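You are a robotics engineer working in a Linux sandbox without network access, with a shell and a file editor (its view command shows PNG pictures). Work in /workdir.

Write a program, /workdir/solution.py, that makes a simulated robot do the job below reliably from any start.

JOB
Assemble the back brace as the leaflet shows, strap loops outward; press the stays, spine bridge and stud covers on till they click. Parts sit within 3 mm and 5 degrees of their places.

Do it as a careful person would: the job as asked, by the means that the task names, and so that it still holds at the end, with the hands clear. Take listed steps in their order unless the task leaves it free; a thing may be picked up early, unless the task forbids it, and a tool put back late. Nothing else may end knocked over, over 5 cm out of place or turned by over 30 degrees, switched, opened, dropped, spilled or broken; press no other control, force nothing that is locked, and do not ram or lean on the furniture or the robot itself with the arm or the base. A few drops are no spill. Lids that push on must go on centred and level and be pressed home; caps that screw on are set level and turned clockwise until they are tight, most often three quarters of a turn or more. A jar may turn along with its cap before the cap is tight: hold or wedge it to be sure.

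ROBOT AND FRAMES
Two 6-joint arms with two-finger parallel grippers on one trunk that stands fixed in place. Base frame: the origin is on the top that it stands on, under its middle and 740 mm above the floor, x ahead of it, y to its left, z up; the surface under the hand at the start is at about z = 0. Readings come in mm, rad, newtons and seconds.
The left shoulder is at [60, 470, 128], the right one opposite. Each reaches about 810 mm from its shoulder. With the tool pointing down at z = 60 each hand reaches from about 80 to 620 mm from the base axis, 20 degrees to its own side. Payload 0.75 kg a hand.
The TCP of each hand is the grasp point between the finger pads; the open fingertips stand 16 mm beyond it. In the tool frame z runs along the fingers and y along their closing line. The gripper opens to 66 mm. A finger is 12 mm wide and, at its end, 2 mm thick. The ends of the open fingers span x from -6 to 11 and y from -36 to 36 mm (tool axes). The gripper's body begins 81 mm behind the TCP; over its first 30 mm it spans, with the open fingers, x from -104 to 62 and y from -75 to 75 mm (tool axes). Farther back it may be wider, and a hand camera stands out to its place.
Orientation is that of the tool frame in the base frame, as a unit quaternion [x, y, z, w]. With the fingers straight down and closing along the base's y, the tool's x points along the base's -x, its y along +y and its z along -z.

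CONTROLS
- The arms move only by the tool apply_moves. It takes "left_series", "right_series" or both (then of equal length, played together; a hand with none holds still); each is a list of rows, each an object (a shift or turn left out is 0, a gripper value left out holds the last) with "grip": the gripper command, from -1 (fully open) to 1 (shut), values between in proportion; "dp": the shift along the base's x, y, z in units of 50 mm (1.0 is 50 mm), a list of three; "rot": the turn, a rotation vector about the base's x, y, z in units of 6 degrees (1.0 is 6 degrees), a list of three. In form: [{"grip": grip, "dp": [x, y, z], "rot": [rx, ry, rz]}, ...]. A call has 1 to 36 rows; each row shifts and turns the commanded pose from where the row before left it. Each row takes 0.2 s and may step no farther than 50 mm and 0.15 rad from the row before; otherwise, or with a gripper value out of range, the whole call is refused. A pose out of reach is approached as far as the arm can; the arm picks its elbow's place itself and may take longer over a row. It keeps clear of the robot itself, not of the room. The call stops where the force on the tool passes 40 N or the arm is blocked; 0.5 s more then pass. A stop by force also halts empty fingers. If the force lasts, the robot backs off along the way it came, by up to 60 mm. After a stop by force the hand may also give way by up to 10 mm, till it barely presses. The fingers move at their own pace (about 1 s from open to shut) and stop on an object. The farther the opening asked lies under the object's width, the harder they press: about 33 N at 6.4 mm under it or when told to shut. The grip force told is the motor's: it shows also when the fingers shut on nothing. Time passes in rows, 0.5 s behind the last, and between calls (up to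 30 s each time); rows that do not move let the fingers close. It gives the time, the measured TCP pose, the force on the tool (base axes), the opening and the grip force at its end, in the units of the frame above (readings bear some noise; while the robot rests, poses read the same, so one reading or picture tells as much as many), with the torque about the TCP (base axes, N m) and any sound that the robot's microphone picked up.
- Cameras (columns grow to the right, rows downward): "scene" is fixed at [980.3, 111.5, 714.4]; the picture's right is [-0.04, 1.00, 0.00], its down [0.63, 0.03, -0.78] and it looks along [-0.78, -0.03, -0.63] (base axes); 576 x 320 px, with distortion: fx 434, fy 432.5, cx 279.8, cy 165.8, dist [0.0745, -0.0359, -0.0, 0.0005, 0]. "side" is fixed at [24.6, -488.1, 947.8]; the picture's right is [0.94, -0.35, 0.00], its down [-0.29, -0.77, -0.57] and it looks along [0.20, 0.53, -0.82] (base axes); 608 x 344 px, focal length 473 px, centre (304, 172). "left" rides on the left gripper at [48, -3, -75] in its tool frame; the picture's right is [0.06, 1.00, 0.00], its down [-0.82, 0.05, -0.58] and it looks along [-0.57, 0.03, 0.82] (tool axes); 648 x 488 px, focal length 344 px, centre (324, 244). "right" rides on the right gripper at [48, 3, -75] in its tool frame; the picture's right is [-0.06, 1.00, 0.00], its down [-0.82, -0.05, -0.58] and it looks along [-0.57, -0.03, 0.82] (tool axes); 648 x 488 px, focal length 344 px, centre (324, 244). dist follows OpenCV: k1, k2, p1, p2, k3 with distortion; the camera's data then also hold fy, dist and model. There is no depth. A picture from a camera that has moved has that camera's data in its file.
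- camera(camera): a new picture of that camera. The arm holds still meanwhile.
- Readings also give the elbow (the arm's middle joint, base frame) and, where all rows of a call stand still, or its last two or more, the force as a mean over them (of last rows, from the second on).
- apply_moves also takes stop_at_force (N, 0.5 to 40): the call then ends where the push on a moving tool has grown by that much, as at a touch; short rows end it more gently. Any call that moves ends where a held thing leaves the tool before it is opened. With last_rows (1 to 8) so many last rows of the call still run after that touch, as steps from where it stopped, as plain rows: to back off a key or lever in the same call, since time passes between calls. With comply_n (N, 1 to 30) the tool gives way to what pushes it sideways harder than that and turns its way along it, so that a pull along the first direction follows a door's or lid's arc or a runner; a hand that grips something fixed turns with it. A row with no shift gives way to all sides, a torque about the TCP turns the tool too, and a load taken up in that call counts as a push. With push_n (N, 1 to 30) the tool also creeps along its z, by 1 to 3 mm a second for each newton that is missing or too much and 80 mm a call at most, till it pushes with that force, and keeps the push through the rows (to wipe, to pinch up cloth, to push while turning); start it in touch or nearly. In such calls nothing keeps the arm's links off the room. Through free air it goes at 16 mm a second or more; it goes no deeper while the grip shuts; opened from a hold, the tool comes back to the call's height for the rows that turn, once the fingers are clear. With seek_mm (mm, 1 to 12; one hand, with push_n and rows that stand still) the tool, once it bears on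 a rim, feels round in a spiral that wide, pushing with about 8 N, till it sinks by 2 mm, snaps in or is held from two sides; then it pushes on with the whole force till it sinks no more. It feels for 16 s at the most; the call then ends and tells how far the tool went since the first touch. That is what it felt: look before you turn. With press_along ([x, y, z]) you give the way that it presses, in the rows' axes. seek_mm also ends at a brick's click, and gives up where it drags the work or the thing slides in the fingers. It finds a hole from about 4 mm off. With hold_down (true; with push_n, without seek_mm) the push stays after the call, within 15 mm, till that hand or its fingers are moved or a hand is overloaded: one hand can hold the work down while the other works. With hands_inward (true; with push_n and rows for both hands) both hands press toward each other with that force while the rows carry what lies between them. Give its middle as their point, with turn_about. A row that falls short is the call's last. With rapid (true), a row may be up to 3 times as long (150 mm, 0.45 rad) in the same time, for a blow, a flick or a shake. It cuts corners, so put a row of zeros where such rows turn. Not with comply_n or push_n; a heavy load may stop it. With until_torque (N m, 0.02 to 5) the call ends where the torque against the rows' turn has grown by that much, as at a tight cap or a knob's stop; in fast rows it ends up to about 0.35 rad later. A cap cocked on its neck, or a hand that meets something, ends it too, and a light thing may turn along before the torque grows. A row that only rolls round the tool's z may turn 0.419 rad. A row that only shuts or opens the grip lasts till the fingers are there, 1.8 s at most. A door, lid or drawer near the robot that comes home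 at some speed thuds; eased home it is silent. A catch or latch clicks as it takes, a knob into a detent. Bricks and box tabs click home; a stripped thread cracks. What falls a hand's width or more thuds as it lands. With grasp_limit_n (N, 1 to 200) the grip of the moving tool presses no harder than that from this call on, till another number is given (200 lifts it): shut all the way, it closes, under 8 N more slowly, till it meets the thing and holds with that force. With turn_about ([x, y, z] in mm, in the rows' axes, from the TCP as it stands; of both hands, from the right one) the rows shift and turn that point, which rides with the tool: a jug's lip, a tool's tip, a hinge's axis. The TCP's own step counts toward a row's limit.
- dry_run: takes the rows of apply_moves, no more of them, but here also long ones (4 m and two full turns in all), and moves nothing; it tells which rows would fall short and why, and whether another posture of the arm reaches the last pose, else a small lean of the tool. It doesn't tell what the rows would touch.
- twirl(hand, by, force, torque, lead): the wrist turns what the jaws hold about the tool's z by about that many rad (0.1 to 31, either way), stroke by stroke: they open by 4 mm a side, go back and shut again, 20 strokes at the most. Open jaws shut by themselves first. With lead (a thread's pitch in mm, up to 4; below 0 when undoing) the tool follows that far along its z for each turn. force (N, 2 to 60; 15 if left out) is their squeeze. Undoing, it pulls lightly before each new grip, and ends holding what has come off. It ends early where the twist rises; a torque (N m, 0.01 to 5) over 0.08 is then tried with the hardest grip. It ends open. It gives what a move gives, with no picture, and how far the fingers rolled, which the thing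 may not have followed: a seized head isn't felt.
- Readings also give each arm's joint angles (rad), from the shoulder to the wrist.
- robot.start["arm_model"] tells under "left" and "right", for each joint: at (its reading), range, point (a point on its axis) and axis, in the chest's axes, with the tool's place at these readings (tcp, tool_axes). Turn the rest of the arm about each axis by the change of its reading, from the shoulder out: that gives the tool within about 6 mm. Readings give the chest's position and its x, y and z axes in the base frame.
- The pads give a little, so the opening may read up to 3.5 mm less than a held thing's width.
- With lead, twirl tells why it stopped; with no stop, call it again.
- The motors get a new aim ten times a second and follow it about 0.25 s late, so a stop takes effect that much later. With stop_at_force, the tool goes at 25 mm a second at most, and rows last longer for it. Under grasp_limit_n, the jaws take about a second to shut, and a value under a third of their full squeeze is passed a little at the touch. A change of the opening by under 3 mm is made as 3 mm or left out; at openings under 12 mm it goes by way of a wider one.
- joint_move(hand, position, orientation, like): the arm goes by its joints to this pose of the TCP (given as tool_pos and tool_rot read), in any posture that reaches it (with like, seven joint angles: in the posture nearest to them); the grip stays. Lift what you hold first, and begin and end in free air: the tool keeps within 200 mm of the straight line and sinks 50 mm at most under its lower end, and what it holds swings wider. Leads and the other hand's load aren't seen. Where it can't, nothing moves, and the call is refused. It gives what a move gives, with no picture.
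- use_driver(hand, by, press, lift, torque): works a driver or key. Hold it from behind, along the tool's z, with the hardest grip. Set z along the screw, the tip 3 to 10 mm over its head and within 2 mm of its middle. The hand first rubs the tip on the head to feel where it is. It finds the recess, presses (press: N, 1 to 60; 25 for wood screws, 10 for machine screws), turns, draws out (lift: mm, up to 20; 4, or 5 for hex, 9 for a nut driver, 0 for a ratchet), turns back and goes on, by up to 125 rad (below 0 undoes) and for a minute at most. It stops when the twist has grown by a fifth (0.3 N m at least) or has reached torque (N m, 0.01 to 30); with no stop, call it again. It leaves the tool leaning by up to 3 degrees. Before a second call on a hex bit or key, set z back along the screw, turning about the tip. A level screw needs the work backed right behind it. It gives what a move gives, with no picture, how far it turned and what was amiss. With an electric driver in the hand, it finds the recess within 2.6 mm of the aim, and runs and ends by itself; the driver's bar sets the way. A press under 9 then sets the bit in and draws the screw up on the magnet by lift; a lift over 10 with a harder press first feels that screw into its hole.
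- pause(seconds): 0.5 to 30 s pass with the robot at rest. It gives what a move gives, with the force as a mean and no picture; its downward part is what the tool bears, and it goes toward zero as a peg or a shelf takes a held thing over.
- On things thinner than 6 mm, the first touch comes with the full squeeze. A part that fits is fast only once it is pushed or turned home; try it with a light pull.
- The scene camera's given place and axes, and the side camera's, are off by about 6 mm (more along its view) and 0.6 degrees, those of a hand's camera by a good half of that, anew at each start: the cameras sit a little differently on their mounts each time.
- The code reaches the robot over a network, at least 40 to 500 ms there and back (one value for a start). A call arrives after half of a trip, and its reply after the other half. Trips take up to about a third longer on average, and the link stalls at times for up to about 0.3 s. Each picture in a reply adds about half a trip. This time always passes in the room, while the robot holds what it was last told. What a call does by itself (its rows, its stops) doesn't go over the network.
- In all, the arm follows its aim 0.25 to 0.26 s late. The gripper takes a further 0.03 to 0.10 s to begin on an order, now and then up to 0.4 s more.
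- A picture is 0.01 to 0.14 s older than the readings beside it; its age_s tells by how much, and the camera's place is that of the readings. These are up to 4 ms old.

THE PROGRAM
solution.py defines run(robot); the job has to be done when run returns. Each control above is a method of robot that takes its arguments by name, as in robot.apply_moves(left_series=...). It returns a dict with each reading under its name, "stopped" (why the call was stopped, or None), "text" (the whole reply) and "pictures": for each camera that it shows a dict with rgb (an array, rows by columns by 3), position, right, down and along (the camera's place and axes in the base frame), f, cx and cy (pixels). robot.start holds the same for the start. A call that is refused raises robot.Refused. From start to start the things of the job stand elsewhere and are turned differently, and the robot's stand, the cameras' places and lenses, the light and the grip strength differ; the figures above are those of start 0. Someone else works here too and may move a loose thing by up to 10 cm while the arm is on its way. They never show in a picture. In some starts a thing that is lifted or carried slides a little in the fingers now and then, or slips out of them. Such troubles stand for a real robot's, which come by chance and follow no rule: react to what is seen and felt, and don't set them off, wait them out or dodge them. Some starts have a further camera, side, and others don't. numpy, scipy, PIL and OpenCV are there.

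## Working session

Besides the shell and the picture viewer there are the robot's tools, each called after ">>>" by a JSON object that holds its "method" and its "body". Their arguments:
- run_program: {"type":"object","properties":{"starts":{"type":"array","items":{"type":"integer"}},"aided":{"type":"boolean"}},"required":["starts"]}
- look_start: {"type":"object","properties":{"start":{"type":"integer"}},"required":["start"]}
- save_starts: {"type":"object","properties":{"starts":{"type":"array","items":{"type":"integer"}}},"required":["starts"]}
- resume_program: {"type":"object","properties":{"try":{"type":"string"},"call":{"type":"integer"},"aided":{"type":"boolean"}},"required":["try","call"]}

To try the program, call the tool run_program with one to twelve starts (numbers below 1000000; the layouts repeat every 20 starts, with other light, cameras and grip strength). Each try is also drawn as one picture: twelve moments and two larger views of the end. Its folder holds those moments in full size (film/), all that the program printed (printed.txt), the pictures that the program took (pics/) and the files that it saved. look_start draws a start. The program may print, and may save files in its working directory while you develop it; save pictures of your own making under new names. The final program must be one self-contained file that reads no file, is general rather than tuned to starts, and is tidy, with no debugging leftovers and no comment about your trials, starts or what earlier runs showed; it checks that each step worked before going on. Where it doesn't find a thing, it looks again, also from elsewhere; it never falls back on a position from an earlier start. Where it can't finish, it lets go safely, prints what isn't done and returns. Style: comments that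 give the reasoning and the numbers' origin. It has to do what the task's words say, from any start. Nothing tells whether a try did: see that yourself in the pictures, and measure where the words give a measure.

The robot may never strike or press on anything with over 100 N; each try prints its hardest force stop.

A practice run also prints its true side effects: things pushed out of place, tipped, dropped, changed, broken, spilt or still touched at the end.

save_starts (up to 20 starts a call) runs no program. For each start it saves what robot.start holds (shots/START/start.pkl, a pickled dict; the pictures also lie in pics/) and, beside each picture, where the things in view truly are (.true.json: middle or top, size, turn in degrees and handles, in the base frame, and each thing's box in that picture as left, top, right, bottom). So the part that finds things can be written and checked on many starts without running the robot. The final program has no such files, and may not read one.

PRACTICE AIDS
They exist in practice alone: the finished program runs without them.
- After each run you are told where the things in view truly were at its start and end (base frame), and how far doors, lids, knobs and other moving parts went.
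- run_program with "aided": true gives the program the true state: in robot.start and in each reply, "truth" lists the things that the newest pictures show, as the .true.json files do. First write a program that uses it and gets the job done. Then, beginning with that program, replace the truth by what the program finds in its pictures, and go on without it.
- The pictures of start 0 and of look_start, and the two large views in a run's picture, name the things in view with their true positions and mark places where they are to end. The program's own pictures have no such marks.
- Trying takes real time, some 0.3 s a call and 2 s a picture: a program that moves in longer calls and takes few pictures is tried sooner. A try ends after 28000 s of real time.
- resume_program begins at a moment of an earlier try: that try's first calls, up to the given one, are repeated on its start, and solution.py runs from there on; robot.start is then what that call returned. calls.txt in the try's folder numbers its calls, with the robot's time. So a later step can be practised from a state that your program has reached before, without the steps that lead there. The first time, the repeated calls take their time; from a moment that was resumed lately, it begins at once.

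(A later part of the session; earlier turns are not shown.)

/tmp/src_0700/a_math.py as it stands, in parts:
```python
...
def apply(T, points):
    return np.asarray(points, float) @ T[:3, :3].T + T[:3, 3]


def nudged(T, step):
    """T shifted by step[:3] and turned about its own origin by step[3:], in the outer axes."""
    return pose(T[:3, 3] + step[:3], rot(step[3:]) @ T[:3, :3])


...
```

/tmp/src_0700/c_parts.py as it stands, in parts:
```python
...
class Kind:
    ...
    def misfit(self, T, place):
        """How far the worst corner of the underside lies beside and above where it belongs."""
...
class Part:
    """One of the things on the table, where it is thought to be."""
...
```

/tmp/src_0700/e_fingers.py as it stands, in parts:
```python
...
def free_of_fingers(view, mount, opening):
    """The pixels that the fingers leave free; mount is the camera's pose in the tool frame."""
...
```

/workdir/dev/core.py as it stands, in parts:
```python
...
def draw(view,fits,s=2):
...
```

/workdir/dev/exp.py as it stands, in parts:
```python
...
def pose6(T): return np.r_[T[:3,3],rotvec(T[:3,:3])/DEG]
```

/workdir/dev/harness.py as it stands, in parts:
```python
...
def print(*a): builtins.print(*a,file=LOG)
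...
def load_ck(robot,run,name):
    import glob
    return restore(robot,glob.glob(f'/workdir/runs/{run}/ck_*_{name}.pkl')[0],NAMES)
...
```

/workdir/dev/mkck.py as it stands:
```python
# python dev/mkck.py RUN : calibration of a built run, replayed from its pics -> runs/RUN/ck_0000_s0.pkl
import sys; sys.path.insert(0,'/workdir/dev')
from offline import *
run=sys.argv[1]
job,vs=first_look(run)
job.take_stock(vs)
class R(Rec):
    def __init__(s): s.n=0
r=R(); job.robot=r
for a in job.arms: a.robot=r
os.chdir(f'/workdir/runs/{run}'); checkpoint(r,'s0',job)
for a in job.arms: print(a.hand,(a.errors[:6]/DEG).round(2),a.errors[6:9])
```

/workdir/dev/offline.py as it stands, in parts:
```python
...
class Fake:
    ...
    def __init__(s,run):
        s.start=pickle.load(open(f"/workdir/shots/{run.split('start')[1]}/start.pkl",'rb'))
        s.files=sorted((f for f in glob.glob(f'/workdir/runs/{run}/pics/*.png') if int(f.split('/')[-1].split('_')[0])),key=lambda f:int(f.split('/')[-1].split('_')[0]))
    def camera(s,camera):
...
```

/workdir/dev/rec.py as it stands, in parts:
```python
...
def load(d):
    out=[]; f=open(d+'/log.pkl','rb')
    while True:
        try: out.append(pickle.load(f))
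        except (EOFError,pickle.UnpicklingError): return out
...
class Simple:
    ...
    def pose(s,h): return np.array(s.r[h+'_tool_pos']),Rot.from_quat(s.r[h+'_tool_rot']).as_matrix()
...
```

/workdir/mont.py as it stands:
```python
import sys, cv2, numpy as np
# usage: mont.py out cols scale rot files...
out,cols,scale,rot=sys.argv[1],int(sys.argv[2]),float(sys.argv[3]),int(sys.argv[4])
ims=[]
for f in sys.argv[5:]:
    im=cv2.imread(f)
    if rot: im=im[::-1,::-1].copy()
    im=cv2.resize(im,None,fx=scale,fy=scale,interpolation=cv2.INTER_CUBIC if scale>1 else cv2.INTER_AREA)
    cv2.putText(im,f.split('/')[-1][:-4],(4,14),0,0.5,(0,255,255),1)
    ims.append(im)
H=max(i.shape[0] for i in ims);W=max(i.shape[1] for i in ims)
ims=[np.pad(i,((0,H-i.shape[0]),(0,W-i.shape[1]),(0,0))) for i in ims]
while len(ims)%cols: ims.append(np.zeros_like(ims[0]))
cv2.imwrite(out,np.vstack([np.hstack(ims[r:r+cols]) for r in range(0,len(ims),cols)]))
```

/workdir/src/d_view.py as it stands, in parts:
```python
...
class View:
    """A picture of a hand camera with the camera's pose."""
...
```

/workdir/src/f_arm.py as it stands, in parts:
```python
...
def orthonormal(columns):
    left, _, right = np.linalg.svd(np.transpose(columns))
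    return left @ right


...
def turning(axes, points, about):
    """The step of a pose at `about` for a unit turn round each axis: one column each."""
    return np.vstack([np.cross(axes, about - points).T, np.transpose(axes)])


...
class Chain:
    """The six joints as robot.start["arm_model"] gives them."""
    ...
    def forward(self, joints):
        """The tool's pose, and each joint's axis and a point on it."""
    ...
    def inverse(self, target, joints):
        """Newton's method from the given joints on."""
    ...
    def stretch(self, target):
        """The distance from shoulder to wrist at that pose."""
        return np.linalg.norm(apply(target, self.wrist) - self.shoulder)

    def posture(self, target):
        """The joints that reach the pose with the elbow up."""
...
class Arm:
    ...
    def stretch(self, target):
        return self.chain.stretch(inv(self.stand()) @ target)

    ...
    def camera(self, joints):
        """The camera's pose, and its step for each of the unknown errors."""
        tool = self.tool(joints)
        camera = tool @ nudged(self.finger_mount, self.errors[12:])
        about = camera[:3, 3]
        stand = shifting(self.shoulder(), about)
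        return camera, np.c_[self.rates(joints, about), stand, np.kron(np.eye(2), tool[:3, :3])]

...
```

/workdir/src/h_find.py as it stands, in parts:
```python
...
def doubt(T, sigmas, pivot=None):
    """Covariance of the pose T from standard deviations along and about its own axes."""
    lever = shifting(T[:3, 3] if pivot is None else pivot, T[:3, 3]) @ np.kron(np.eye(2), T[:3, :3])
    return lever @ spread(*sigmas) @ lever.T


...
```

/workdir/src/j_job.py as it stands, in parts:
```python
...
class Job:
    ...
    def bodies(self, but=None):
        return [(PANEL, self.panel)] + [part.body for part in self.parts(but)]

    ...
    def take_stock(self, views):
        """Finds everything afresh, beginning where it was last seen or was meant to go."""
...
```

```bash
cd /workdir; cat > /tmp/t4.py <<'E'
import sys,glob,re,collections; sys.path.insert(0,'/workdir/dev')
from harness import *
from rec import load
for d in sys.argv[1:]:
 L=load('/workdir/runs/'+d); st=L[0][2]
 for h in('left','right'):
  aim=None; ch=Chain(st['arm_model'][h],np.array(st['chest position'])); q0=None; rec=[]; jm=[]
  for i,(n,kw,r) in enumerate(L):
    if n=='joint_move' and kw['hand']==h: aim=pose(kw['position'],Rotation.from_quat(kw['orientation']).as_matrix()); rows=[]; jm.append(i)
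    elif n=='apply_moves' and h+'_series' in kw and aim is not None:
        rows=kw[h+'_series']
        for row in rows: aim=nudged(aim,np.r_[np.array(row.get('dp',[0,0,0]))*50,np.array(row.get('rot',[0,0,0]))*6*DEG])
    else: continue
    T=pose(r[h+'_tool_pos'],Rotation.from_quat(r[h+'_tool_rot']).as_matrix())
    q=ch.inverse(T,np.array(r[h+'_joint angles'])[ch.used])
    try: c=ch.inverse(aim,q)
    except Trouble: continue
    if q0 is not None and abs(r[h+'_force'][2])<4.5:
        went=q-q0; _,ax,pt=ch.forward(q); sag=-DROOP*turning(ax,pt,apply(T,-120*Z))[2]
        if went[1]>0.003 and abs(went[2])>0.002 and went[1]<0.04:
            e=c+sag-FRICTION*np.array([0,.85,1.15,0,.85,0])*np.sign(went)-q
            rec.append((i,turning(ax,pt,apply(T,ch.wrist))[:3]@e,ch.stretch(T)))
    q0=q
  print(d,h,jm)
  for k in range(0,len(rec),15):
    print('  ',rec[k][0],np.median([x[1] for x in rec[k:k+15]],0).round(1),round(np.median([x[2] for x in rec[k:k+15]])))
E
python /tmp/t4.py 048_start109 030_start6
```

```text
048_start109 left [1, 226, 270]
   28 [-1.2 -1.2  0.1] 392
   139 [0.2 0.9 0.4] 539
   258 [ 0.7 -0.3  0.1] 482
   459 [0.4 0.1 0.4] 536
   554 [ 0.2 -1.   1.2] 479
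   854 [ 1.5 -0.1  1.6] 513
   930 [ 0.1 -2.3  2.3] 318
048_start109 right [2]
   39 [ 0.5 -0.3 -0. ] 503
   383 [ 1.2 -0.4  0.2] 444
   501 [ 1.9  0.4 -0.9] 386
   647 [ 1.5  1.1 -0.8] 347
   709 [ 1.9  2.  -1. ] 476
   813 [ 2.3  1.6 -1.5] 482
030_start6 left [1]
   28 [ 0.7  0.4 -0.1] 321
   188 [-0.8 -1.2  0.1] 471
   293 [-0.3  0.2 -0.3] 518
   508 [-1.6 -0.2 -0.4] 498
   851 [-0.5  0.7 -0.7] 471
   915 [-2.7  0.9 -0.1] 472
030_start6 right [2]
   54 [ 2.   0.3 -1.1] 513
   334 [ 0.6  0.4 -1. ] 515
   469 [ 1.1  0.1 -0.5] 511
   567 [ 0.7 -0.2 -0.5] 302
   626 [ 0.6  1.  -0.4] 277
   676 [ 1.1  0.5 -0.5] 481
   788 [ 0.6  0.7 -1. ] 532
   988 [ 1.3 -0.2 -0.1] 419
```

```bash
cd /workdir; ls runs/044_start107/pics | grep png | sort -n | tr '\n' ' ' | sed 's/.png//g; s/_left/L/g; s/_right/R/g' | cut -c1-2600
```

```text
000L 000R 000_scene 000_side 007L 010L 013L 016L 019L 021L 024L 027L 030L 032L 034L 037L 041R 043R 046R 048R 051R 053R 056R 059R 062R 064R 066R 069R 073L 089L 109L 134L 149L 167L 204R 206R 208R 210R 212R 215L 218L 220L 222L 224L 229R 255L 269L 281L 299L 323L 336L 350L 364L 376L 389L 405L 438L 450L 471L 493L 495L 497L 499L 501L 504R 506R 508R 511R 513R 517L 539L 541L 543L 545L 547L 550R 552R 554R 556R 558R 563L 568L 570L 572L 574L 576L 579R 581R 583R 585R 587R 592L 597L 599L 601L 603L 605L 608R 610R 612R 614R 616R 621L 626L 628L 630L 632L 634L 637R 639R 641R 643R 645R 650L 655L 657L 659L 661L 663L 666R 668R 670R 672R 674R 678L 684L 686L 688L 690L 692L 695R 697R 699R 701R 703R 707L 713L 715L 717L 719L 721L 724R 726R 728R 730R 732R 736L 741L 743L 745L 747L 749L 753R 755R 757R 759R 761R 765L 788L 800L 822L 826R 839R 859R 863L 876L 892L 894L 906L 923L 925L 937L 953L 957R 970R 987R 989R 1001R 1017R 1019R 1032R 1050R 1053R 1055R 1057R 1059R 1061R 1064L 1066L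 1068L 1070L 1072L 1076R 1089R 1105L 1121L 1142L 1146R 1159R 1178R 1182L 1195L 1213L 1238L 1250L 1268L 1289L 1302L 1318R 1337R 1356R 1384L 1403L 1420L 
```

```bash
cd /workdir; python mont.py /tmp/m.png 3 0.8 0 runs/044_start107/pics/{471,517,563,592,678,765}_left.png
```

```text
(no output)
```

View /tmp/m.png

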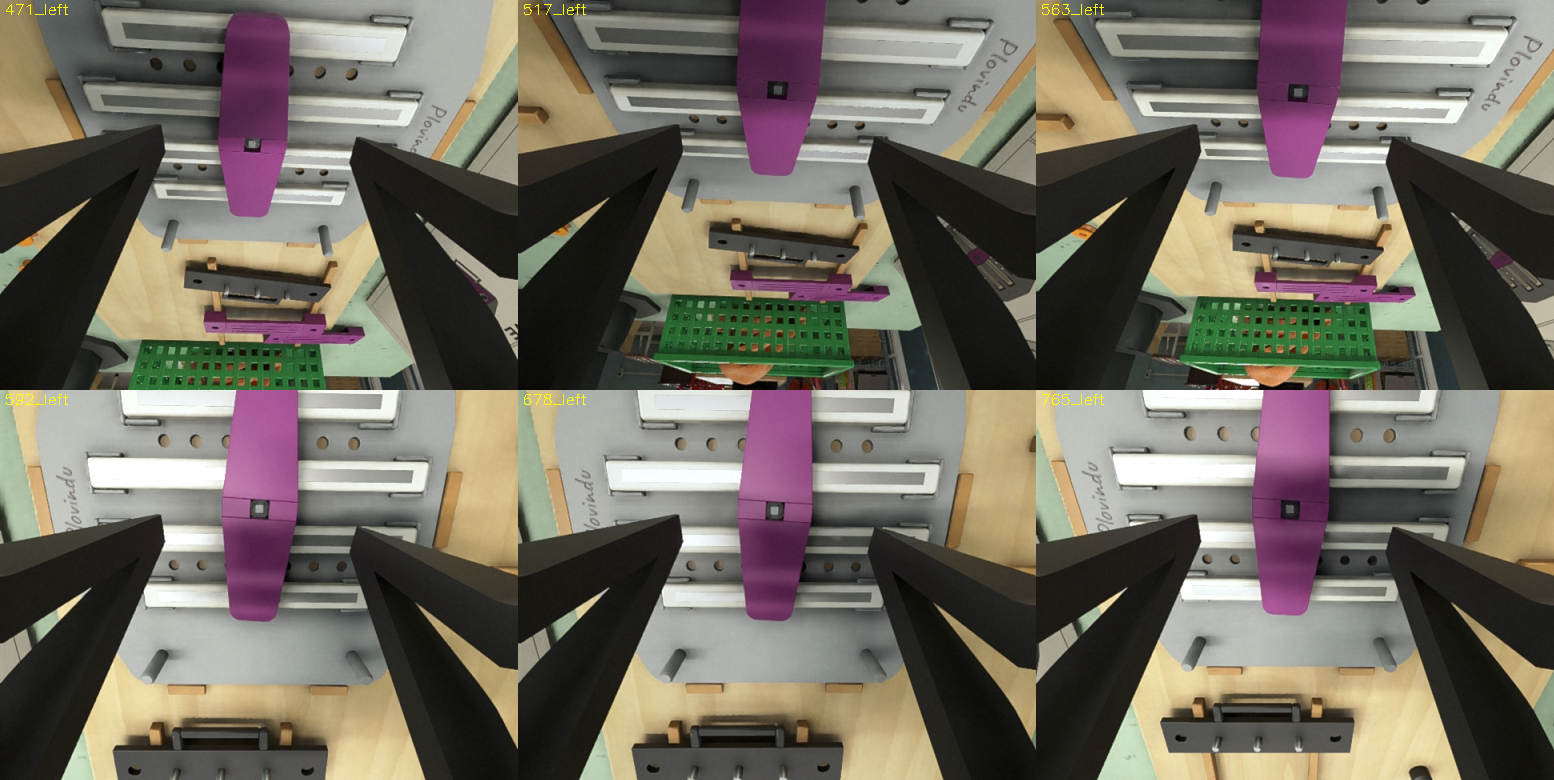

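```bash
cd /workdir; python dev/mkck.py 044_start107 | tail -3 | cut -c1-200; cat src/d_view.py | sed -n 1,200p; grep -n "def misfit" -A14 src/c_parts.py; grep -n "def doubt" -A12 src/*.py
```

```text
   stock 19 of 19 [('pley', -236, 38, 0, 0), ('pley', -283, -47, 0, 0), ('pley', -223, -188, -1, 0), ('pley', -233, -284, 0, 0), ('pley', -233, -50, -1, 0), ('sver', -156, 353, 9, 0), ('sver', -238, 1
left [-0.   -0.11 -0.02  1.53  0.59 -1.18] [ 2.99 -1.11 -0.9 ]
right [-0.    0.45  0.29  1.14 -0.76 -2.56] [-14.02   3.8   -0.68]

# ----------------------------------------------------------------------------------------------
# Pictures: projecting shapes, and fitting their poses to the edges that are seen.
# ----------------------------------------------------------------------------------------------

class View:
    """A picture of a hand camera with the camera's pose."""

    def __init__(self, picture, camera):
        self.rgb = picture["rgb"]
        self.smooth = cv2.GaussianBlur(self.rgb.astype(np.float32), (0, 0), 0.7)
        self.size = np.array(self.rgb.shape[1::-1])
        self.f = picture["f"]
        self.centre = np.array([picture["cx"], picture["cy"]]) - 0.5  # pixel centres are whole numbers
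        self.camera = camera
        self.free = np.ones(self.rgb.shape[:2], bool)  # where the hand itself hides nothing

    def project(self, points, camera=None):
        local = apply(inv(self.camera if camera is None else camera), points)
        return local[..., :2] / np.maximum(local[..., 2:], 1.0) * self.f + self.centre

    def rays(self, pixels):
        flat = (np.asarray(pixels, float) - self.centre) / self.f
        return np.concatenate([flat, np.ones_like(flat[..., :1])], -1) @ self.camera[:3, :3].T

    def on_plane(self, pixels, z):
        rays = self.rays(pixels)
        return self.camera[:3, 3] + rays * (z - self.camera[2, 3]) / np.minimum(rays[..., 2:], -1e-3)

    def shows(self, pixels, margin=3):
        """Which of the pixels lie inside the picture and clear of the fingers."""
        inside = ((pixels > margin) & (pixels < self.size - 1 - margin)).all(-1)
        at = np.clip(np.rint(pixels), 0, self.size - 1).astype(int)
        return inside & self.free[at[..., 1], at[..., 0]]

    def colours(self, pixels):
        pixels = np.asarray(pixels, np.float32)
        flat = pixels.reshape(-1, pixels.shape[-2], 2)
        values = cv2.remap(self.smooth, flat, None, cv2.INTER_LINEAR, borderMode=cv2.BORDER_REPLICATE)
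        return values.reshape(pixels.shape[:-1] + (3,))


def hidden(points, eye, shape, T, margin=0.0):
    """Which points lie behind the shape at pose T, taken wider by the margin."""
    points, eye = apply(inv(T), points), apply(inv(T), eye)
    result = np.zeros(len(points), bool)
    for planes in shape.solids:
        offset = planes[:, 3] - margin * np.hypot(planes[:, 0], planes[:, 1])
        first = planes[:, :3] @ eye + offset
        rate = (points - eye) @ planes[:, :3].T
        with np.errstate(divide="ignore", invalid="ignore"):
            crossing = -first / rate
        enter = np.where(rate < 0, crossing, 0).max(1)
        leave = np.where(rate >= 0, crossing, 1).min(1)
        result |= enter < np.minimum(leave, 1)
    return result


class Edges:
    """The points on the edges of a shape at pose T that a view should show."""

    def __init__(self, view, shape, T, others=(), camera=None):
        self.camera, self.f = view.camera if camera is None else camera, view.f
        eye = self.camera[:3, 3]
        sight = unit(apply(inv(T), eye) - shape.point)
        face, other = (sight * shape.face).sum(1), (sight * shape.other).sum(1)
        # A crease counts only where the face below it is seen broadly enough to tell the two apart.
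        crease = (face > 0) & (other > np.where(shape.crease == shape.mix, 0, 0.2)) & (shape.crease != UNSEEN)
        point, along, outward = apply(T, shape.point), shape.along @ T[:3, :3].T, shape.outward @ T[:3, :3].T
        pixel = view.project(point, self.camera)
        keep = crease | ((face * other < 0) & (shape.mix != UNSEEN))
        keep &= view.shows(pixel) & ((point - eye) @ self.camera[:3, 2] > 20)
        probe = point + 0.4 * outward + 0.3 * T[:3, 2]
        for body, margin in [((shape, T), 0)] + [(body, 1.2) for body in others]:
            if keep.any():
                keep[keep] = ~hidden(probe[keep], eye, *body, margin)
        normal = unit((view.project(point + 0.1 * along, self.camera) - pixel)[:, ::-1] * [1, -1])
        normal *= np.sign((normal * (view.project(point + 0.1 * outward, self.camera) - pixel)).sum(1))[:, None]
        # Points that crowd into the same few pixels would only repeat one another.
        index, mix = np.flatnonzero(keep), np.where(crease, shape.crease, shape.mix)
        patches = np.c_[np.floor(pixel / 3), np.rint(normal * 1.2), mix][index]
        index = np.sort(index[np.unique(patches, axis=0, return_index=True)[1]])
        self.point, self.pixel, self.normal, self.mix = point[index], pixel[index], normal[index], mix[index]

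    def __len__(self):
        return len(self.point)

    def search(self, view, reach):
        """How steeply each point's mix falls at each whole pixel within reach along its normal."""
        steps = np.arange(-reach - 1, reach + 2)
        line = self.pixel[:, None] + steps[:, None] * self.normal[:, None]
        tangent = (self.normal[:, ::-1] * [1, -1])[:, None]
        colours = sum(view.colours(line + side * tangent) for side in (-1.0, 0.0, 1.0)) / 3
        values = (colours * MIXES[self.mix][:, None]).sum(-1)
        slope = (values[:, :-2] - values[:, 2:]) / 2
        slope = np.where((self.mix == EITHER)[:, None], np.abs(slope), slope)
        self.steps = steps[1:-1]
        self.slope = np.where(view.shows(line[:, 1:-1], 0), slope, 0)
        # Peaks, placed between the pixels by a parabola.
        before, at, after = self.slope[:, :-2], self.slope[:, 1:-1], self.slope[:, 2:]
        peak = (at >= before) & (at > after) & (at > 1.5) & (before != 0) & (after != 0)
        self.peak_at = self.steps[1:-1] + 0.5 * (before - after) / np.minimum(before - 2 * at + after, -1e-6)
        self.peak_height = np.where(peak, at, 0)

    def match(self, shift, width):
        """The likeliest peak for each point if it is expected `shift` pixels out: miss and weight."""
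        miss = self.peak_at - shift[:, None]
        score = self.peak_height ** 0.7 * np.exp(-0.5 * (miss / (1.5 * width + 0.5)) ** 2)
        rows, best = np.arange(len(self)), score.argmax(1)
        height = self.peak_height[rows, best]
        miss = np.where(height > 0, miss[rows, best], 99.0)
        return miss, height ** 2 / (height ** 2 + 25) / (1 + (miss / width) ** 2) ** 2

    def rates(self, pivot):
        """Pixels along the normals for each mm and rad of a step about the pivot, and each mm of swell."""
        local = apply(inv(self.camera), self.point)
        depth = local[:, 2:]
        pull = np.c_[self.normal, -(self.normal * local[:, :2]).sum(1, keepdims=True) / depth] * self.f / depth
        pull = pull @ self.camera[:3, :3].T
        return np.c_[pull, np.cross(self.point - pivot, pull), self.f / depth]


class Fit:
    """The pose of a shape that suits both the views and what was known before: a guess with its
    covariance.  others are the bodies, (shape, pose) each, that may hide it."""

    NOISE = 0.7  # px; edges are found to 0.15 px, but neighbouring points share their errors

    def __init__(self, views, shape, guess, covariance, others=()):
        self.pose, self.covariance = guess, covariance
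        self.count, self.seen, self.support, self.weakest, self.balance = 0, 0, 0.0, 0.0, -np.inf
        prior = block_diag(np.linalg.inv(covariance), shape.swell ** -2)
        step = np.zeros(7)
        # Three rounds, each with the edges projected afresh and ever less width, in px, for a match.
        for number, widths in enumerate(((4, 3, 2), (2, 1.3, 1), (1, 0.7, 0.6, 0.6))):
            sets = [(view, Edges(view, shape, self.pose, others)) for view in views]
            sets = [(view, edges) for view, edges in sets if len(edges)]
            if not sets:
                return
            rates = [edges.rates(self.pose[:3, 3]) for _, edges in sets]
            blur = np.sqrt(max(((J[:, :6] @ covariance) * J[:, :6]).sum(1).mean() for J in rates))
            for view, edges in sets:
                edges.search(view, int(np.clip(3.5 * blur + 4, 6, 60)) if number == 0 else 6)
            here, J = np.r_[gap(self.pose, guess), 0], np.vstack(rates)
            step[:6] = self.scan(sets, rates, covariance) if number == 0 and blur > 1 else 0
            for width in widths:
                matches = [edges.match(rate @ step, width * min(1, blur / 2 + 0.5) if width > 1 else width)
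                           for (_, edges), rate in zip(sets, rates)]
                miss, weight = (np.concatenate(column) for column in zip(*matches))
                scaled = J.T * weight / max(self.NOISE, width / 2) ** 2
                step += np.linalg.solve(scaled @ J + prior, scaled @ miss - prior @ (here + step))
            self.pose = nudged(self.pose, step[:6])
        self.covariance = np.linalg.inv(scaled @ J + prior)[:6, :6]
        self.information = np.linalg.inv(self.covariance) - prior[:6, :6]
        self.sets, self.miss, self.weight, self.swell = sets, miss, weight, step[6]  #DEBUG
        met = np.abs(miss) < 1.2
        self.count, self.seen, self.support = len(met), int(met.sum()), met.mean()
        # Points met closely less the others; unlike the support, this does not favour a plainer shape.
        self.balance = (2 / (1 + miss ** 4) - 1).sum()
        # A bar's long sides say nothing of a shift along it, so the support is also taken for the
        # one direction in which it is least.  The two misses that weigh most are put down to chance.
        rest = J[np.argsort((J @ np.linalg.inv(J.T @ J + prior) * J).sum(1) * ~met)[:-2]]
        self.weakest = np.linalg.eigvals(np.linalg.solve(rest.T @ rest + prior, J[met].T @ J[met] + prior)).real.min()

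    @property
    def good(self):
        """A thing that is there meets three quarters of its edge points or more; wood grain, print and
        shadows can meet 0.4 by chance."""
        return self.support > 0.5 and self.weakest > 0.25 and self.seen > 12

    @property
    def quality(self):
        return (self.support + self.weakest) / 2

    @property
    def merit(self):
        """For comparing different shapes.  By balance alone a short stay could pass for a long one."""
        return max(self.balance, 1) * self.quality

    def scan(self, sets, rates, covariance):
        """Tries steps all over the range of doubt, so that the fit starts at the right edges."""
        J = np.vstack(rates)[:, :6]
        root = np.linalg.cholesky(covariance)
        _, gain, axes = np.linalg.svd(J @ root / np.sqrt(len(J)), full_matrices=False)
        basis = root @ axes.T  # one standard deviation each; they move the edges by `gain` pixels
        random = np.random.default_rng(0)
        best, radius = np.zeros((1, len(gain))), np.full(len(gain), 1.3)
        for blur in np.geomspace(max(1.2, gain[0] / 4), 1.2, 3):
            trials = np.repeat(best, 1500 // len(best), 0)
            trials = np.vstack([best, trials + random.normal(size=trials.shape) * radius])
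            score = -0.004 * len(J) * (trials ** 2).sum(1)
            for (_, edges), rate in zip(sets, rates):
                near = np.exp(-0.5 * ((edges.steps[:, None, None] - edges.peak_at) / blur) ** 2)
                table = (near * edges.peak_height / (edges.peak_height + 8)).max(2)
                at = np.rint(trials @ (rate[:, :6] @ basis).T).astype(int) - edges.steps[0]
                score += table[np.clip(at, 0, len(table) - 1), np.arange(len(edges))].sum(1)
            best = trials[np.argsort(-score)[:10]]
            radius = np.minimum(radius * 0.7, blur / np.maximum(gain, 1e-6))
        return basis @ best[0]

181:    def misfit(self, T, place):
182-        """How far the worst corner of the underside lies beside and above where it belongs."""
183-        off = inv(place) @ T
184-        askew = wrap(yaw_of(off), 2 * np.pi / self.turns) if self.turns else 0
185-        off = off @ level(0, 0, 0, askew - yaw_of(off))
186-        corners = np.c_[rectangle(-0.5, 0.5, -0.5, 0.5) * self.size[:2], np.zeros(4)]
187-        shifts = apply(off, corners) - corners
188-        return np.hypot(*shifts[:, :2].T).max(), shifts[:, 2].max()
189-
190-
191-def grips_along(offsets, width):
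192-    return [(x, width) for offset in offsets for x in sorted({offset, -offset}, reverse=True)]
193-
194-
195-PANEL, JIG = panel_shape(), jig_shape()
src/h_find.py:162:def doubt(T, sigmas, pivot=None):
src/h_find.py-163-    """Covariance of the pose T from standard deviations along and about its own axes."""
src/h_find.py-164-    lever = shifting(T[:3, 3] if pivot is None else pivot, T[:3, 3]) @ np.kron(np.eye(2), T[:3, :3])
src/h_find.py-165-    return lever @ spread(*sigmas) @ lever.T
src/h_find.py-166-
src/h_find.py-167-
src/h_find.py-168-def fit_lying(views, kind, x, y, yaw, ground, others, shift=3.0, turn=3.0, before=None):
src/h_find.py-169-    """Fits a part that lies at about that place.  What it rests on gives its height and tilt better
src/h_find.py-170-    than a picture can; next to an edge there are several ways for it to lie, and each is tried, as
src/h_find.py-171-    is the pose that it had before.  A tilted pose is freer to fit by chance and has to fit better."""
src/h_find.py-172-    def among(T, poses):
src/h_find.py-173-        return any(np.abs(gap(T, other) / ALIKE).max() < 1 for other in poses)
src/h_find.py-174-
```

```bash
cd /workdir; cat src/h_find.py
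```

```text
# ----------------------------------------------------------------------------------------------
# Finding things that may lie anywhere.
# ----------------------------------------------------------------------------------------------

def dark_spots(view):
    """Where small round spots lie at the panel's height that hold less blue than their surroundings."""
    blue = np.log(view.smooth[..., 2] + 8)
    spots = []
    for size in (1.6, 2.6, 4.2):  # px; a vent is 5 to 16 px wide from 400 to 120 mm
        inner = cv2.GaussianBlur(blue, (0, 0), size * 0.6)
        ring = np.rint(circle(2.6 * size, corners=10)).astype(int)
        depth = np.min([np.roll(inner, (y, x), (0, 1)) for x, y in ring], 0) - inner
        rows, columns = np.nonzero((depth > 0.08) & (depth == cv2.dilate(depth, np.ones((7, 7)))) & view.free)
        spots += [(depth[r, c], c, r) for r, c in zip(rows, columns)]
    found = []
    for _, column, row in sorted(spots, reverse=True):
        point = view.on_plane([column, row], PANEL_TOP)
        if np.linalg.norm(point - view.camera[:3, 3]) < 520 and all(np.hypot(*(point[:2] - p)) > 6 for p in found):
            found.append(point[:2])
    return np.array(found[:120]).reshape(-1, 2)


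def similarity(model, seen):
    """Factor and origin that take points, given as complex numbers, onto others."""
    centred = model - model.mean()
    factor = np.vdot(centred, seen) / np.vdot(centred, centred)
    return factor, seen.mean() - factor * model.mean()


def panel_guesses(view):
    """Camera poses in the world frame under which the panel's two rows of vents meet such spots."""
    spots = dark_spots(view) @ [1, 1j]
    vents = VENTS @ [1, 1j]
    ranked = {}
    for a, b in itertools.permutations(spots, 2):
        if abs(abs(b - a) / 32 - 1) > 0.14:  # a tilt of some degrees changes the scale so much
            continue
        for first in vents[:5]:
            scale, centre = (b - a) / 32, a - first * (b - a) / 32
            for limit in (6, 4, 3):
                distance = np.abs(spots - (centre + scale * vents)[:, None])
                met = distance.min(1) < limit
                if met.sum() < 6:
                    break
                scale, centre = similarity(vents[met], spots[distance.argmin(1)[met]])
            else:
                if min(met[:7].sum(), met[7:].sum()) >= 2:
                    key = (round(centre.real / 8), round(centre.imag / 8), round(np.angle(scale) / 0.3))
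                    ranked[key] = met.sum(), VENTS[met], spots[distance.argmin(1)[met]]
    guesses = []
    for _, model, seen in sorted(ranked.values(), key=lambda entry: -entry[0])[:5]:
        pixels = view.project(np.c_[seen.real, seen.imag, np.full(len(seen), PANEL_TOP)])
        lens = np.array([[view.f, 0, view.centre[0]], [0, view.f, view.centre[1]], [0, 0, 1]])
        for sign in (1, -1):  # the vents look the same from either end
            points = np.c_[sign * model, np.full(len(model), PANEL_TOP)]
            scale, centre = similarity(sign * model @ [1, 1j], seen)
            rough = inv(view.camera) @ level(centre.real, centre.imag, 0, np.angle(scale))
            turn, shift = cv2.solvePnPRefineLM(points, pixels, lens, None, rotvec(rough[:3, :3]), rough[:3, 3].copy())
            guesses.append(inv(pose(shift.ravel(), rot(turn))))
    return guesses


def find_panel(view):
    """The panel's fit in a view of an arm that is not yet calibrated, and the camera's pose."""
    best = None
    for camera in panel_guesses(view):
        if np.linalg.norm(camera[2, :3] - view.camera[2, :3]) > 12 * DEG:
            continue
        fit, camera = view.arm.sight(view, guess=(camera, spread(1, 1, 4, 1.5, 1.5, 1)))
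        if fit.seen > 120 and fit.support > 0.65 and (best is None or fit.support > best[0].support):
            best = fit, camera
    return best


ALIKE = np.array([9, 9, 2, 0.04, 0.04, 9])  # poses that differ by less lead a fit to the same end
CELL = 2.0  # mm; the thinnest part is seven cells wide


def seen_from_above(views, z):
    """The views laid onto the plane at that height, each cell from the view that is most nearly
    above it: the cells' places, their colours' logarithms, and that view's number (or -1)."""
    points = np.stack(np.meshgrid(*(np.arange(0, n, CELL) for n in MAP_CELLS), z, indexing="ij"), -1)[:, :, 0]
    points[..., :2] += MAP_CORNER
    steepest, source = np.full(points.shape[:2], 0.45), np.full(points.shape[:2], -1)
    colours = np.full(points.shape, 150, np.float32)
    for number, view in enumerate(views):
        pixels, sight = view.project(points), unit(points - view.camera[:3, 3])
        better = view.shows(pixels) & (sight @ view.camera[:3, 2] > 0.3) & (-sight[..., 2] > steepest)
        colours[better], steepest[better], source[better] = view.colours(pixels)[better], -sight[better, 2], number
    return points, np.log(colours + 8), source


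def tinted(logs, tint):
    """Measures in which each colour stands out from board, table and panel.  They are differences
    of logarithms, so that the light's strength and cast only add a constant."""
    red, green, blue = np.moveaxis(logs, -1, 0)
    return {PURPLE: (red + blue) / 2 - green, ORANGE: red - blue, WHITE: 2 * logs.min(-1) - logs.max(-1),
            DARK: -logs.max(-1) - np.maximum(red - green, 0)}[tint]


def coloured(views, part, clear):
    """Whether the part's top has its colour, since mere edges may be those of what lies under its
    place.  Stays, pulleys and caps stand out from a picture's median by over 0.4, the broad parts,
    which glare, by over 0.3, and a stay in the arm's shadow by less still.  The board's label has
    0.2 at most, and roughly a stay's outline, but never gives a clear fit."""
    ring = apply(part.pose, np.c_[circle(0.36) * part.kind.size[:2], np.full(24, part.kind.size[2])])
    values = []
    for view in views:
        pixels = view.project(ring)
        usual = np.median(tinted(np.log(view.smooth[::8, ::8] + 8), part.kind.tint)[view.free[::8, ::8]])
        values += list(tinted(np.log(view.colours(pixels) + 8), part.kind.tint)[view.shows(pixels)] - usual)
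    return bool(values) and np.median(values) > (0.2 if clear or part.kind.size[1] > 30 else 0.3)


def find_basket(views):
    """A box round the green basket's rim, or an empty shape.  Its far end is seldom in the views, so
    it is taken to reach 50 mm farther than it is seen."""
    basket = Shape()
    points, logs, _ = seen_from_above(views, BASKET_HEIGHT)
    green = (tinted(logs, PURPLE) < -0.45).astype(np.uint8)  # the basket has about -0.9, the table -0.15
    green = cv2.morphologyEx(green, cv2.MORPH_OPEN, np.ones((2, 2), np.uint8))
    count, labels, stats, _ = cv2.connectedComponentsWithStats(cv2.dilate(green, np.ones((9, 9), np.uint8)))
    if count > 1 and stats[1:, cv2.CC_STAT_AREA].max() >= 1000:
        inside = points[(labels == 1 + stats[1:, cv2.CC_STAT_AREA].argmax()) & (green > 0), :2]
        (x0, y0), (x1, y1) = inside.min(0) - CELL / 2, inside.max(0) + CELL / 2
        basket.prism(rectangle(x0, x1 + 50, y0, y1), 0, BASKET_HEIGHT, None)
    return basket


def past(view, basket):
    """The view without what the basket hides at 25 mm, the top of a cover on the board."""
    pixels = np.stack(np.meshgrid(*map(np.arange, view.size)), -1).reshape(-1, 2)
    behind = hidden(view.on_plane(pixels, 25), view.camera[:3, 3], basket, np.eye(4))
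    view = copy.copy(view)
    view.free = view.free & ~behind.reshape(view.free.shape)
    return view


def likeness(values, kind):
    """For each cell, how well the part's outline parts its colour from that around it (the
    difference of the means over the scatter), at the best yaw; and that yaw."""
    length, width, _ = kind.size
    values = cv2.medianBlur(values - np.median(values), 5)  # wipes out pins, holes, rails and thin shadows
    reach = int(np.hypot(length, width) / 2 / CELL) + 6
    x, y = np.mgrid[-reach:reach + 1, -reach:reach + 1] * CELL
    best, yaws = np.zeros_like(values), np.zeros_like(values)
    for yaw in np.arange(0, np.pi, 5 * DEG) if kind.turns else [0]:
        along, across = x * np.cos(yaw) + y * np.sin(yaw), y * np.cos(yaw) - x * np.sin(yaw)
        out = np.maximum(np.abs(along) - length / 2, np.abs(across) - width / 2)  # mm outside its outline
        if not kind.turns:
            out = np.hypot(x, y) - width / 2
        moments = []
        for zone in (out < -2, (out > 4) & (out < 9)):
            mean, square = (cv2.filter2D(v, -1, zone.astype(np.float32) / zone.sum()) for v in (values, values ** 2))
            moments += [mean, np.maximum(square - mean ** 2, 0)]
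        score = (moments[0] - moments[2]) / np.sqrt(moments[1] + moments[3] + 0.01)
        yaws[score > best] = yaw
        best = np.maximum(best, score)
    return best, yaws


def doubt(T, sigmas, pivot=None):
    """Covariance of the pose T from standard deviations along and about its own axes."""
    lever = shifting(T[:3, 3] if pivot is None else pivot, T[:3, 3]) @ np.kron(np.eye(2), T[:3, :3])
    return lever @ spread(*sigmas) @ lever.T


def fit_lying(views, kind, x, y, yaw, ground, others, shift=3.0, turn=3.0, before=None):
    """Fits a part that lies at about that place.  What it rests on gives its height and tilt better
    than a picture can; next to an edge there are several ways for it to lie, and each is tried, as
    is the pose that it had before.  A tilted pose is freer to fit by chance and has to fit better."""
    def among(T, poses):
        return any(np.abs(gap(T, other) / ALIKE).max() < 1 for other in poses)

    before, guesses, fits = [] if before is None else [before], [], []
    rests = [pose((-dx, -dy, 0)) @ resting(kind, x + dx, y + dy, yaw, ground)
             for dx, dy in ((0, 0), (4, 0), (-4, 0), (0, 4), (0, -4))]
    for T in rests + before:
        if not among(T, guesses):
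            guesses.append(T)
            free = 1 if tilt_of(T) < 0.01 else 3 if tilt_of(T) < 0.2 else 20
            sigmas = shift, shift, 0.5 * free ** 0.5, 0.4 * free, 0.4 * free, turn
            fit = Fit(views, kind.shape, T, doubt(T, sigmas), others)
            fits.append((fit.support - 0.03 * np.log(free) + 0.1 * among(T, before), fit))
    return max(fits, key=lambda entry: entry[0])[1]


def fit_stance(views, kind, x, y, yaw, ground, others, **options):
    """Fits a part as it is thought to lie, and if that leaves doubt, in all its stances.  Of so many
    fits one may do well by chance, so it has to do clearly better.  Returns its kind and the fit."""
    flips = (0,) if "before" in options else kind.flips
    best = max((fit_lying(views, kind, x, y, yaw + flip, ground, others, **options) for flip in flips),
               key=lambda fit: fit.balance)
    fits = [((best.balance + 0.1 * best.count) * best.quality, kind, best)]
    for stance in kind.stances:
        if kind.upright.turns:
            angles = [yaw + flip for flip in stance.flips if stance.shape is not kind.shape]
        elif best.support > 0.9:
            angles = []
        else:  # a round part that has tipped over may point anywhere
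            angles = np.arange(0, 360 / stance.turns, 30) * DEG if stance.turns else [0]
        for angle in angles:
            fit = fit_lying(views, stance, x, y, angle, ground, others, turn=3.0 if kind.upright.turns else 10.0)
            if fit.good and fit.support > 0.65:
                fits.append((fit.merit, stance, fit))
    return max(fits, key=lambda entry: entry[0])[1:]


def nearest(views, point):
    """Four views give a part from enough sides, and the farther ones add little.  One that does not
    show its middle counts as a step of the sweep farther off."""
    def distance(view):
        return np.linalg.norm(view.camera[:3, 3] - point) + 110 * (not view.shows(view.project(point)))

    return sorted(views, key=distance)[:4]


def around(parts, point):
    """The bodies that could hide something at that point."""
    return [(PANEL, np.eye(4))] + [part.body for part in parts if np.linalg.norm(part.pose[:3, 3] - point) < 150]


def covered(points, part):
    """Which points lie over or under the part, give or take 4 mm."""
    return (np.abs(apply(inv(part.pose), points)[..., :2]) < np.array(part.kind.size[:2]) / 2 + 4).all(-1)


def mistaken(part, known, clear):
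    """Whether what was taken for a part is only one of the known ones, seen again.  That it lies on
    top of one of its colour is believed only of a clear fit."""
    return any(other.kind.tint == part.kind.tint and covered(part.pose[:3, 3], other)
               and part.pose[2, 3] < other.top + (-3 if clear else 1)
               and (not part.kind.upright.turns or abs(part.pose[:3, 0] @ other.pose[:3, 1]) < 0.25) for other in known)


def seek_strip(view, part, T):
    """Notes it if a stay at pose T shows its metal strip, which is 7 mm wide.  Under the hand, which
    it mirrors, the strip differs from its borders by over 20 grey levels; shading makes about 10."""
    if part.plain and not part.kind.turned:
        half = part.kind.size[0] / 2 - 10
        x, y = np.meshgrid(np.arange(-half, half), [-4.4, -2.4, 4.4, 2.4])
        pixels = view.project(apply(T, np.stack([x, y, np.full_like(x, STAY_HEIGHT)], -1)))
        colours = view.colours(pixels) * view.shows(pixels).all(0)[:, None]
        left, right = (cv2.blur(colours[i + 1] - colours[i], (1, 9)) for i in (0, 2))
        part.plain = (left * right).max() < 15 ** 2


def fit_propped(views, kind, T, eye, others):
    """Fits a part that was seen from the eye to lie as at T, but may be propped up on anything: that
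    shifts its ends along the lines of sight."""
    ray = unit(T[:3, 3] - eye)
    side = unit(np.cross(ray, T[:3, 0]))
    sightline = pose(T[:3, 3], np.c_[np.cross(side, ray), side, ray])
    fit = Fit(views, kind.shape, T, doubt(sightline, (3, 3, 10, 12, 10, 3)), others)
    return Fit(views, kind.shape, fit.pose, doubt(fit.pose, (2, 2, 2, 5, 3, 2)), others)


class Search:
    """Finds a loose part for each of the wanted kinds, besides the known parts.  Suspects are the
    spots at which a part was thought to be but could not be taken."""

    HEIGHT = 15.0  # about the middle of the heights at which parts lie

    def __init__(self, views, wanted, known, suspects):
        self.views, self.wanted, self.known, self.suspects = views, list(wanted), known, suspects
        self.found, self.doubtful = [], []

    def admits(self, kind, fit):
        part = Part(kind, fit.pose)
        return (kind.upright in self.wanted and not mistaken(part, self.known + self.found, fit.quality > 0.7)
                and coloured(nearest(self.views, part.pose[:3, 3]), part, fit.quality > 0.9 and fit.balance > 150))

    def take(self, kind, fit):
        self.found.append(Part(kind, fit.pose))
        self.wanted.remove(kind.upright)

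    def offer(self, kind, fit, likely=True):
        """Takes a clear fit at once.  The others have to wait till nothing better has turned up."""
        if fit.good and self.admits(kind, fit):
            letdowns = sum(np.linalg.norm(spot - fit.pose[:3, 3]) < 12 for spot in self.suspects)
            # A stay of the wrong length that is flush with one end reaches a quality of 0.75.
            if (likely or fit.balance > 200) and fit.quality > (0.8 if kind.tint == WHITE else 0.6) and not letdowns:
                self.take(kind, fit)
            else:
                self.doubtful.append((fit.merit / 2 ** letdowns, kind, fit))

    def examine(self, kind, point, yaw, view, ground):
        """The kind and fit that best suit what the view shows at that point."""
        views, others = nearest(self.views, point), around(self.known + self.found, point)
        middle = resting(kind, *point[:2], yaw, ground)[2, 3] + kind.size[2] / 2
        x, y, _ = view.on_plane(view.project(point), middle)
        options = [fit_stance(views, kind, x, y, yaw, ground, others)]
        if options[0][1].quality < 0.75:
            for flip in kind.flips:
                T = level(x, y, middle - kind.size[2] / 2, yaw + flip)
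                fit = fit_propped(views, kind, T, view.camera[:3, 3], others)
                if fit.quality > max(options[0][1].quality + 0.1, 0.5):
                    options.append((kind, fit))
        kind, fit = max(options, key=lambda option: option[1].balance)
        fits = [fit]
        # Where a long part lies along another of its colour, only the edges tell where it ends.
        if kind.upright.turns and fit.support > 0.6 and fit.quality < 0.75:
            for T in (fit.pose @ pose(X * shift) for shift in (-36, -18, 18, 36)):
                fits.append(Fit(views, kind.shape, T, doubt(T, (6, 2, 2, 5, 3, 2)), others))
        return kind, max(fits, key=lambda fit: fit.merit)

    def comb(self, ground, barred):
        """Goes through the places whose colours look like a part that is still wanted, the likeliest
        first.  Parts that lie level in the open score over 1.6, propped ones down to half of that."""
        points, logs, source = seen_from_above(self.views, self.HEIGHT)
        scores, yaws = {}, {}
        for kind in set(self.wanted):
            scores[kind], yaws[kind] = likeness(tinted(logs, kind.tint), kind)
            scores[kind][(source < 0) | barred[cells(points)] | (np.abs(points[..., 1]) > 560)] = 0
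        struck = []
        for _ in range(70):
            for part in self.known + self.found:  # another may lie on it, but that is looked into last
                if part not in struck:
                    struck.append(part)
                    on_top = covered(points, part) & (ground[cells(points)] < part.top + 1)
                    for kind, score in scores.items():
                        score[on_top & (kind.tint == part.kind.tint)] *= 0.45
            first = max(self.wanted, key=lambda kind: scores[kind].max(), default=None)
            if first is None or scores[first].max() < 0.5:
                break
            distance = np.linalg.norm(points - points.reshape(-1, 3)[scores[first].argmax()], axis=-1)
            options = []
            # A short part also suits one end of a longer one of its colour, so they are fitted side by side.
            for kind in {kind for kind in self.wanted if kind.tint == first.tint and kind.size[0] >= first.size[0]}:
                near = scores[kind] * (distance <= min((kind.size[0] - first.size[0]) / 2, 25))
                cell = np.unravel_index(near.argmax(), near.shape)
                if near[cell] > 0.5:
                    options.append(self.examine(kind, points[cell], yaws[kind][cell], self.views[source[cell]], ground))
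                    self_debug(options[-1][0], points[cell], near[cell], options[-1][1], self)  #DEBUG
            best = max(options, key=lambda option: (option[1].good, option[1].merit))
            self.offer(*best, likely=scores[first].max() > 1.6)
            scores[first][distance < 6 + first.size[0] / 6] = 0
        for _, kind, fit in sorted(self.doubtful, key=lambda entry: -entry[0]):
            if self.admits(kind, fit):
                self.take(kind, fit)


def self_debug(*a): pass  #DEBUG
```

```bash
cd /workdir; cat >> dev/harness.py <<'E'
def built_view(job,run,n,opening=66.):
    import glob
    f=glob.glob(f'/workdir/runs/{run}/pics/{n:03d}_*.png')[0]; a=job.arms['right' in f.split('/')[-1]]
    j=json.load(open(f[:-4]+'.json')); j['rgb']=cv2.imread(f)[:,:,::-1].copy()
    q=a.chain.posture(pose(j['position'],orthonormal([j[k] for k in('right','down','along')]))@inv(a.read_mount))
    v=View(j,a.camera(q)[0]); v.arm,v.joints,v.opening=a,q,opening; v.free=free_of_fingers(v,a.finger_mount,opening); return v
E
cat > /tmp/a.py <<'E'
import sys,glob; sys.path.insert(0,'/workdir/dev')
from harness import *
class R: n=0
run='044_start107'
job=load_ck(R(),run,'s0')
job.loose=[p for p in job.loose if p.kind.tint!=WHITE]; job.fitted={n:Part(STEPS[n][0],STEPS[n][1]) for n in range(4)}
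part=[p for p in job.loose if p.kind is BRIDGE][0]; part.pose=STEPS[4][1]; print(part.pose)
def sweep(first):
    ns=sorted(int(f.split('/')[-1].split('_')[0]) for f in glob.glob(f'/workdir/runs/{run}/pics/*.png')); i=ns.index(first)
    return [built_view(job,run,n) for n in ns[i:i+10]]
ims=[]
for first,n in ((493,517),(539,563),(568,592),(597,621),(626,650),(655,678),(684,707),(713,736),(741,765)):
    job.take_stock(sweep(first)); part=[p for p in job.loose if p.kind.upright is BRIDGE][0]
    v=built_view(job,run,n)
    fit=Fit([v],part.kind.shape,part.pose,doubt(part.pose,(1,1,1.5,1,1,0.7)),job.bodies(part))
    print(n,pose6(inv(STEPS[4][1])@part.pose).round(1),fit.count,round(fit.support,2),round(fit.weakest,2),pose6(inv(STEPS[4][1])@fit.pose).round(1),np.round(part.kind.misfit(fit.pose,STEPS[4][1]),1))
    ims.append(draw(v,[fit],1))
cv2.imwrite('/tmp/m.png',np.vstack([np.hstack(ims[1:3]),np.hstack(ims[3:5])]))
E
python /tmp/a.py | cut -c1-200
```

```text
[[ 0. -1.  0.  0.]
 [ 1.  0.  0.  0.]
 [ 0.  0.  1. 21.]
 [ 0.  0.  0.  1.]]
   stock 15 of 15 [('sdge', 1, -1, 21, 0)]
517 [-0.8 -1.4  0.5  0.  -0.  -1.6] 148 1.0 1.0 [-0.6 -0.5  1.4 -0.  -0.2 -1.6] [2.4 1.6]
   stock 15 of 15 [('sdge', 1, -1, 22, 0)]
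563 [-0.8 -1.2  0.8  0.  -0.  -2.9] 150 1.0 1.0 [-0.6 -0.6  1.8  0.1 -0.2 -3.1] [3.9 2. ]
   stock 15 of 15 [('sdge', 1, -1, 22, 0)]
592 [-0.7 -1.   1.1  0.  -0.  -2.9] 172 1.0 1.0 [-0.8 -0.7  2.   0.1  0.5 -3.1] [4.2 2.6]
   stock 15 of 15 [('sdge', 1, -1, 22, 0)]
621 [-0.7 -1.1  1.1  0.1 -0.  -3. ] 174 1.0 1.0 [-0.7 -0.6  1.8  0.1  0.5 -3.1] [4.  2.3]
   stock 15 of 15 [('sdge', 1, -1, 22, 0)]
650 [-0.5 -1.1  1.1  0.1 -0.  -2.9] 149 1.0 1.0 [-0.3 -0.8  1.9  0.1 -0.2 -3. ] [4.  2.1]
   stock 15 of 15 [('sdge', 1, -1, 22, 0)]
678 [-0.6 -1.1  1.1  0.1 -0.1 -2.9] 174 1.0 1.0 [-0.5 -0.6  2.2  0.1  0.5 -3.1] [3.9 2.7]
   stock 15 of 15 [('sdge', 1, -1, 22, 0)]
707 [-0.6 -1.2  1.2  0.1 -0.  -3. ] 151 1.0 1.0 [-0.3 -0.9  1.9  0.  -0.3 -3.1] [4.1 2.1]
   stock 15 of 15 [('sdge', 1, -1, 22, 0)]
736 [-0.6 -1.   1.3  0.1 -0.1 -3. ] 151 1.0 1.0 [-0.4 -0.5  1.6  0.2 -0.2 -3.1] [3.8 1.9]
   stock 15 of 15 [('sdge', 1, -1, 22, 0)]
765 [-0.8 -1.1  1.2  0.1 -0.  -3. ] 170 1.0 1.0 [-0.8 -0.8  1.9  0.1  0.6 -3.1] [4.2 2.6]
```

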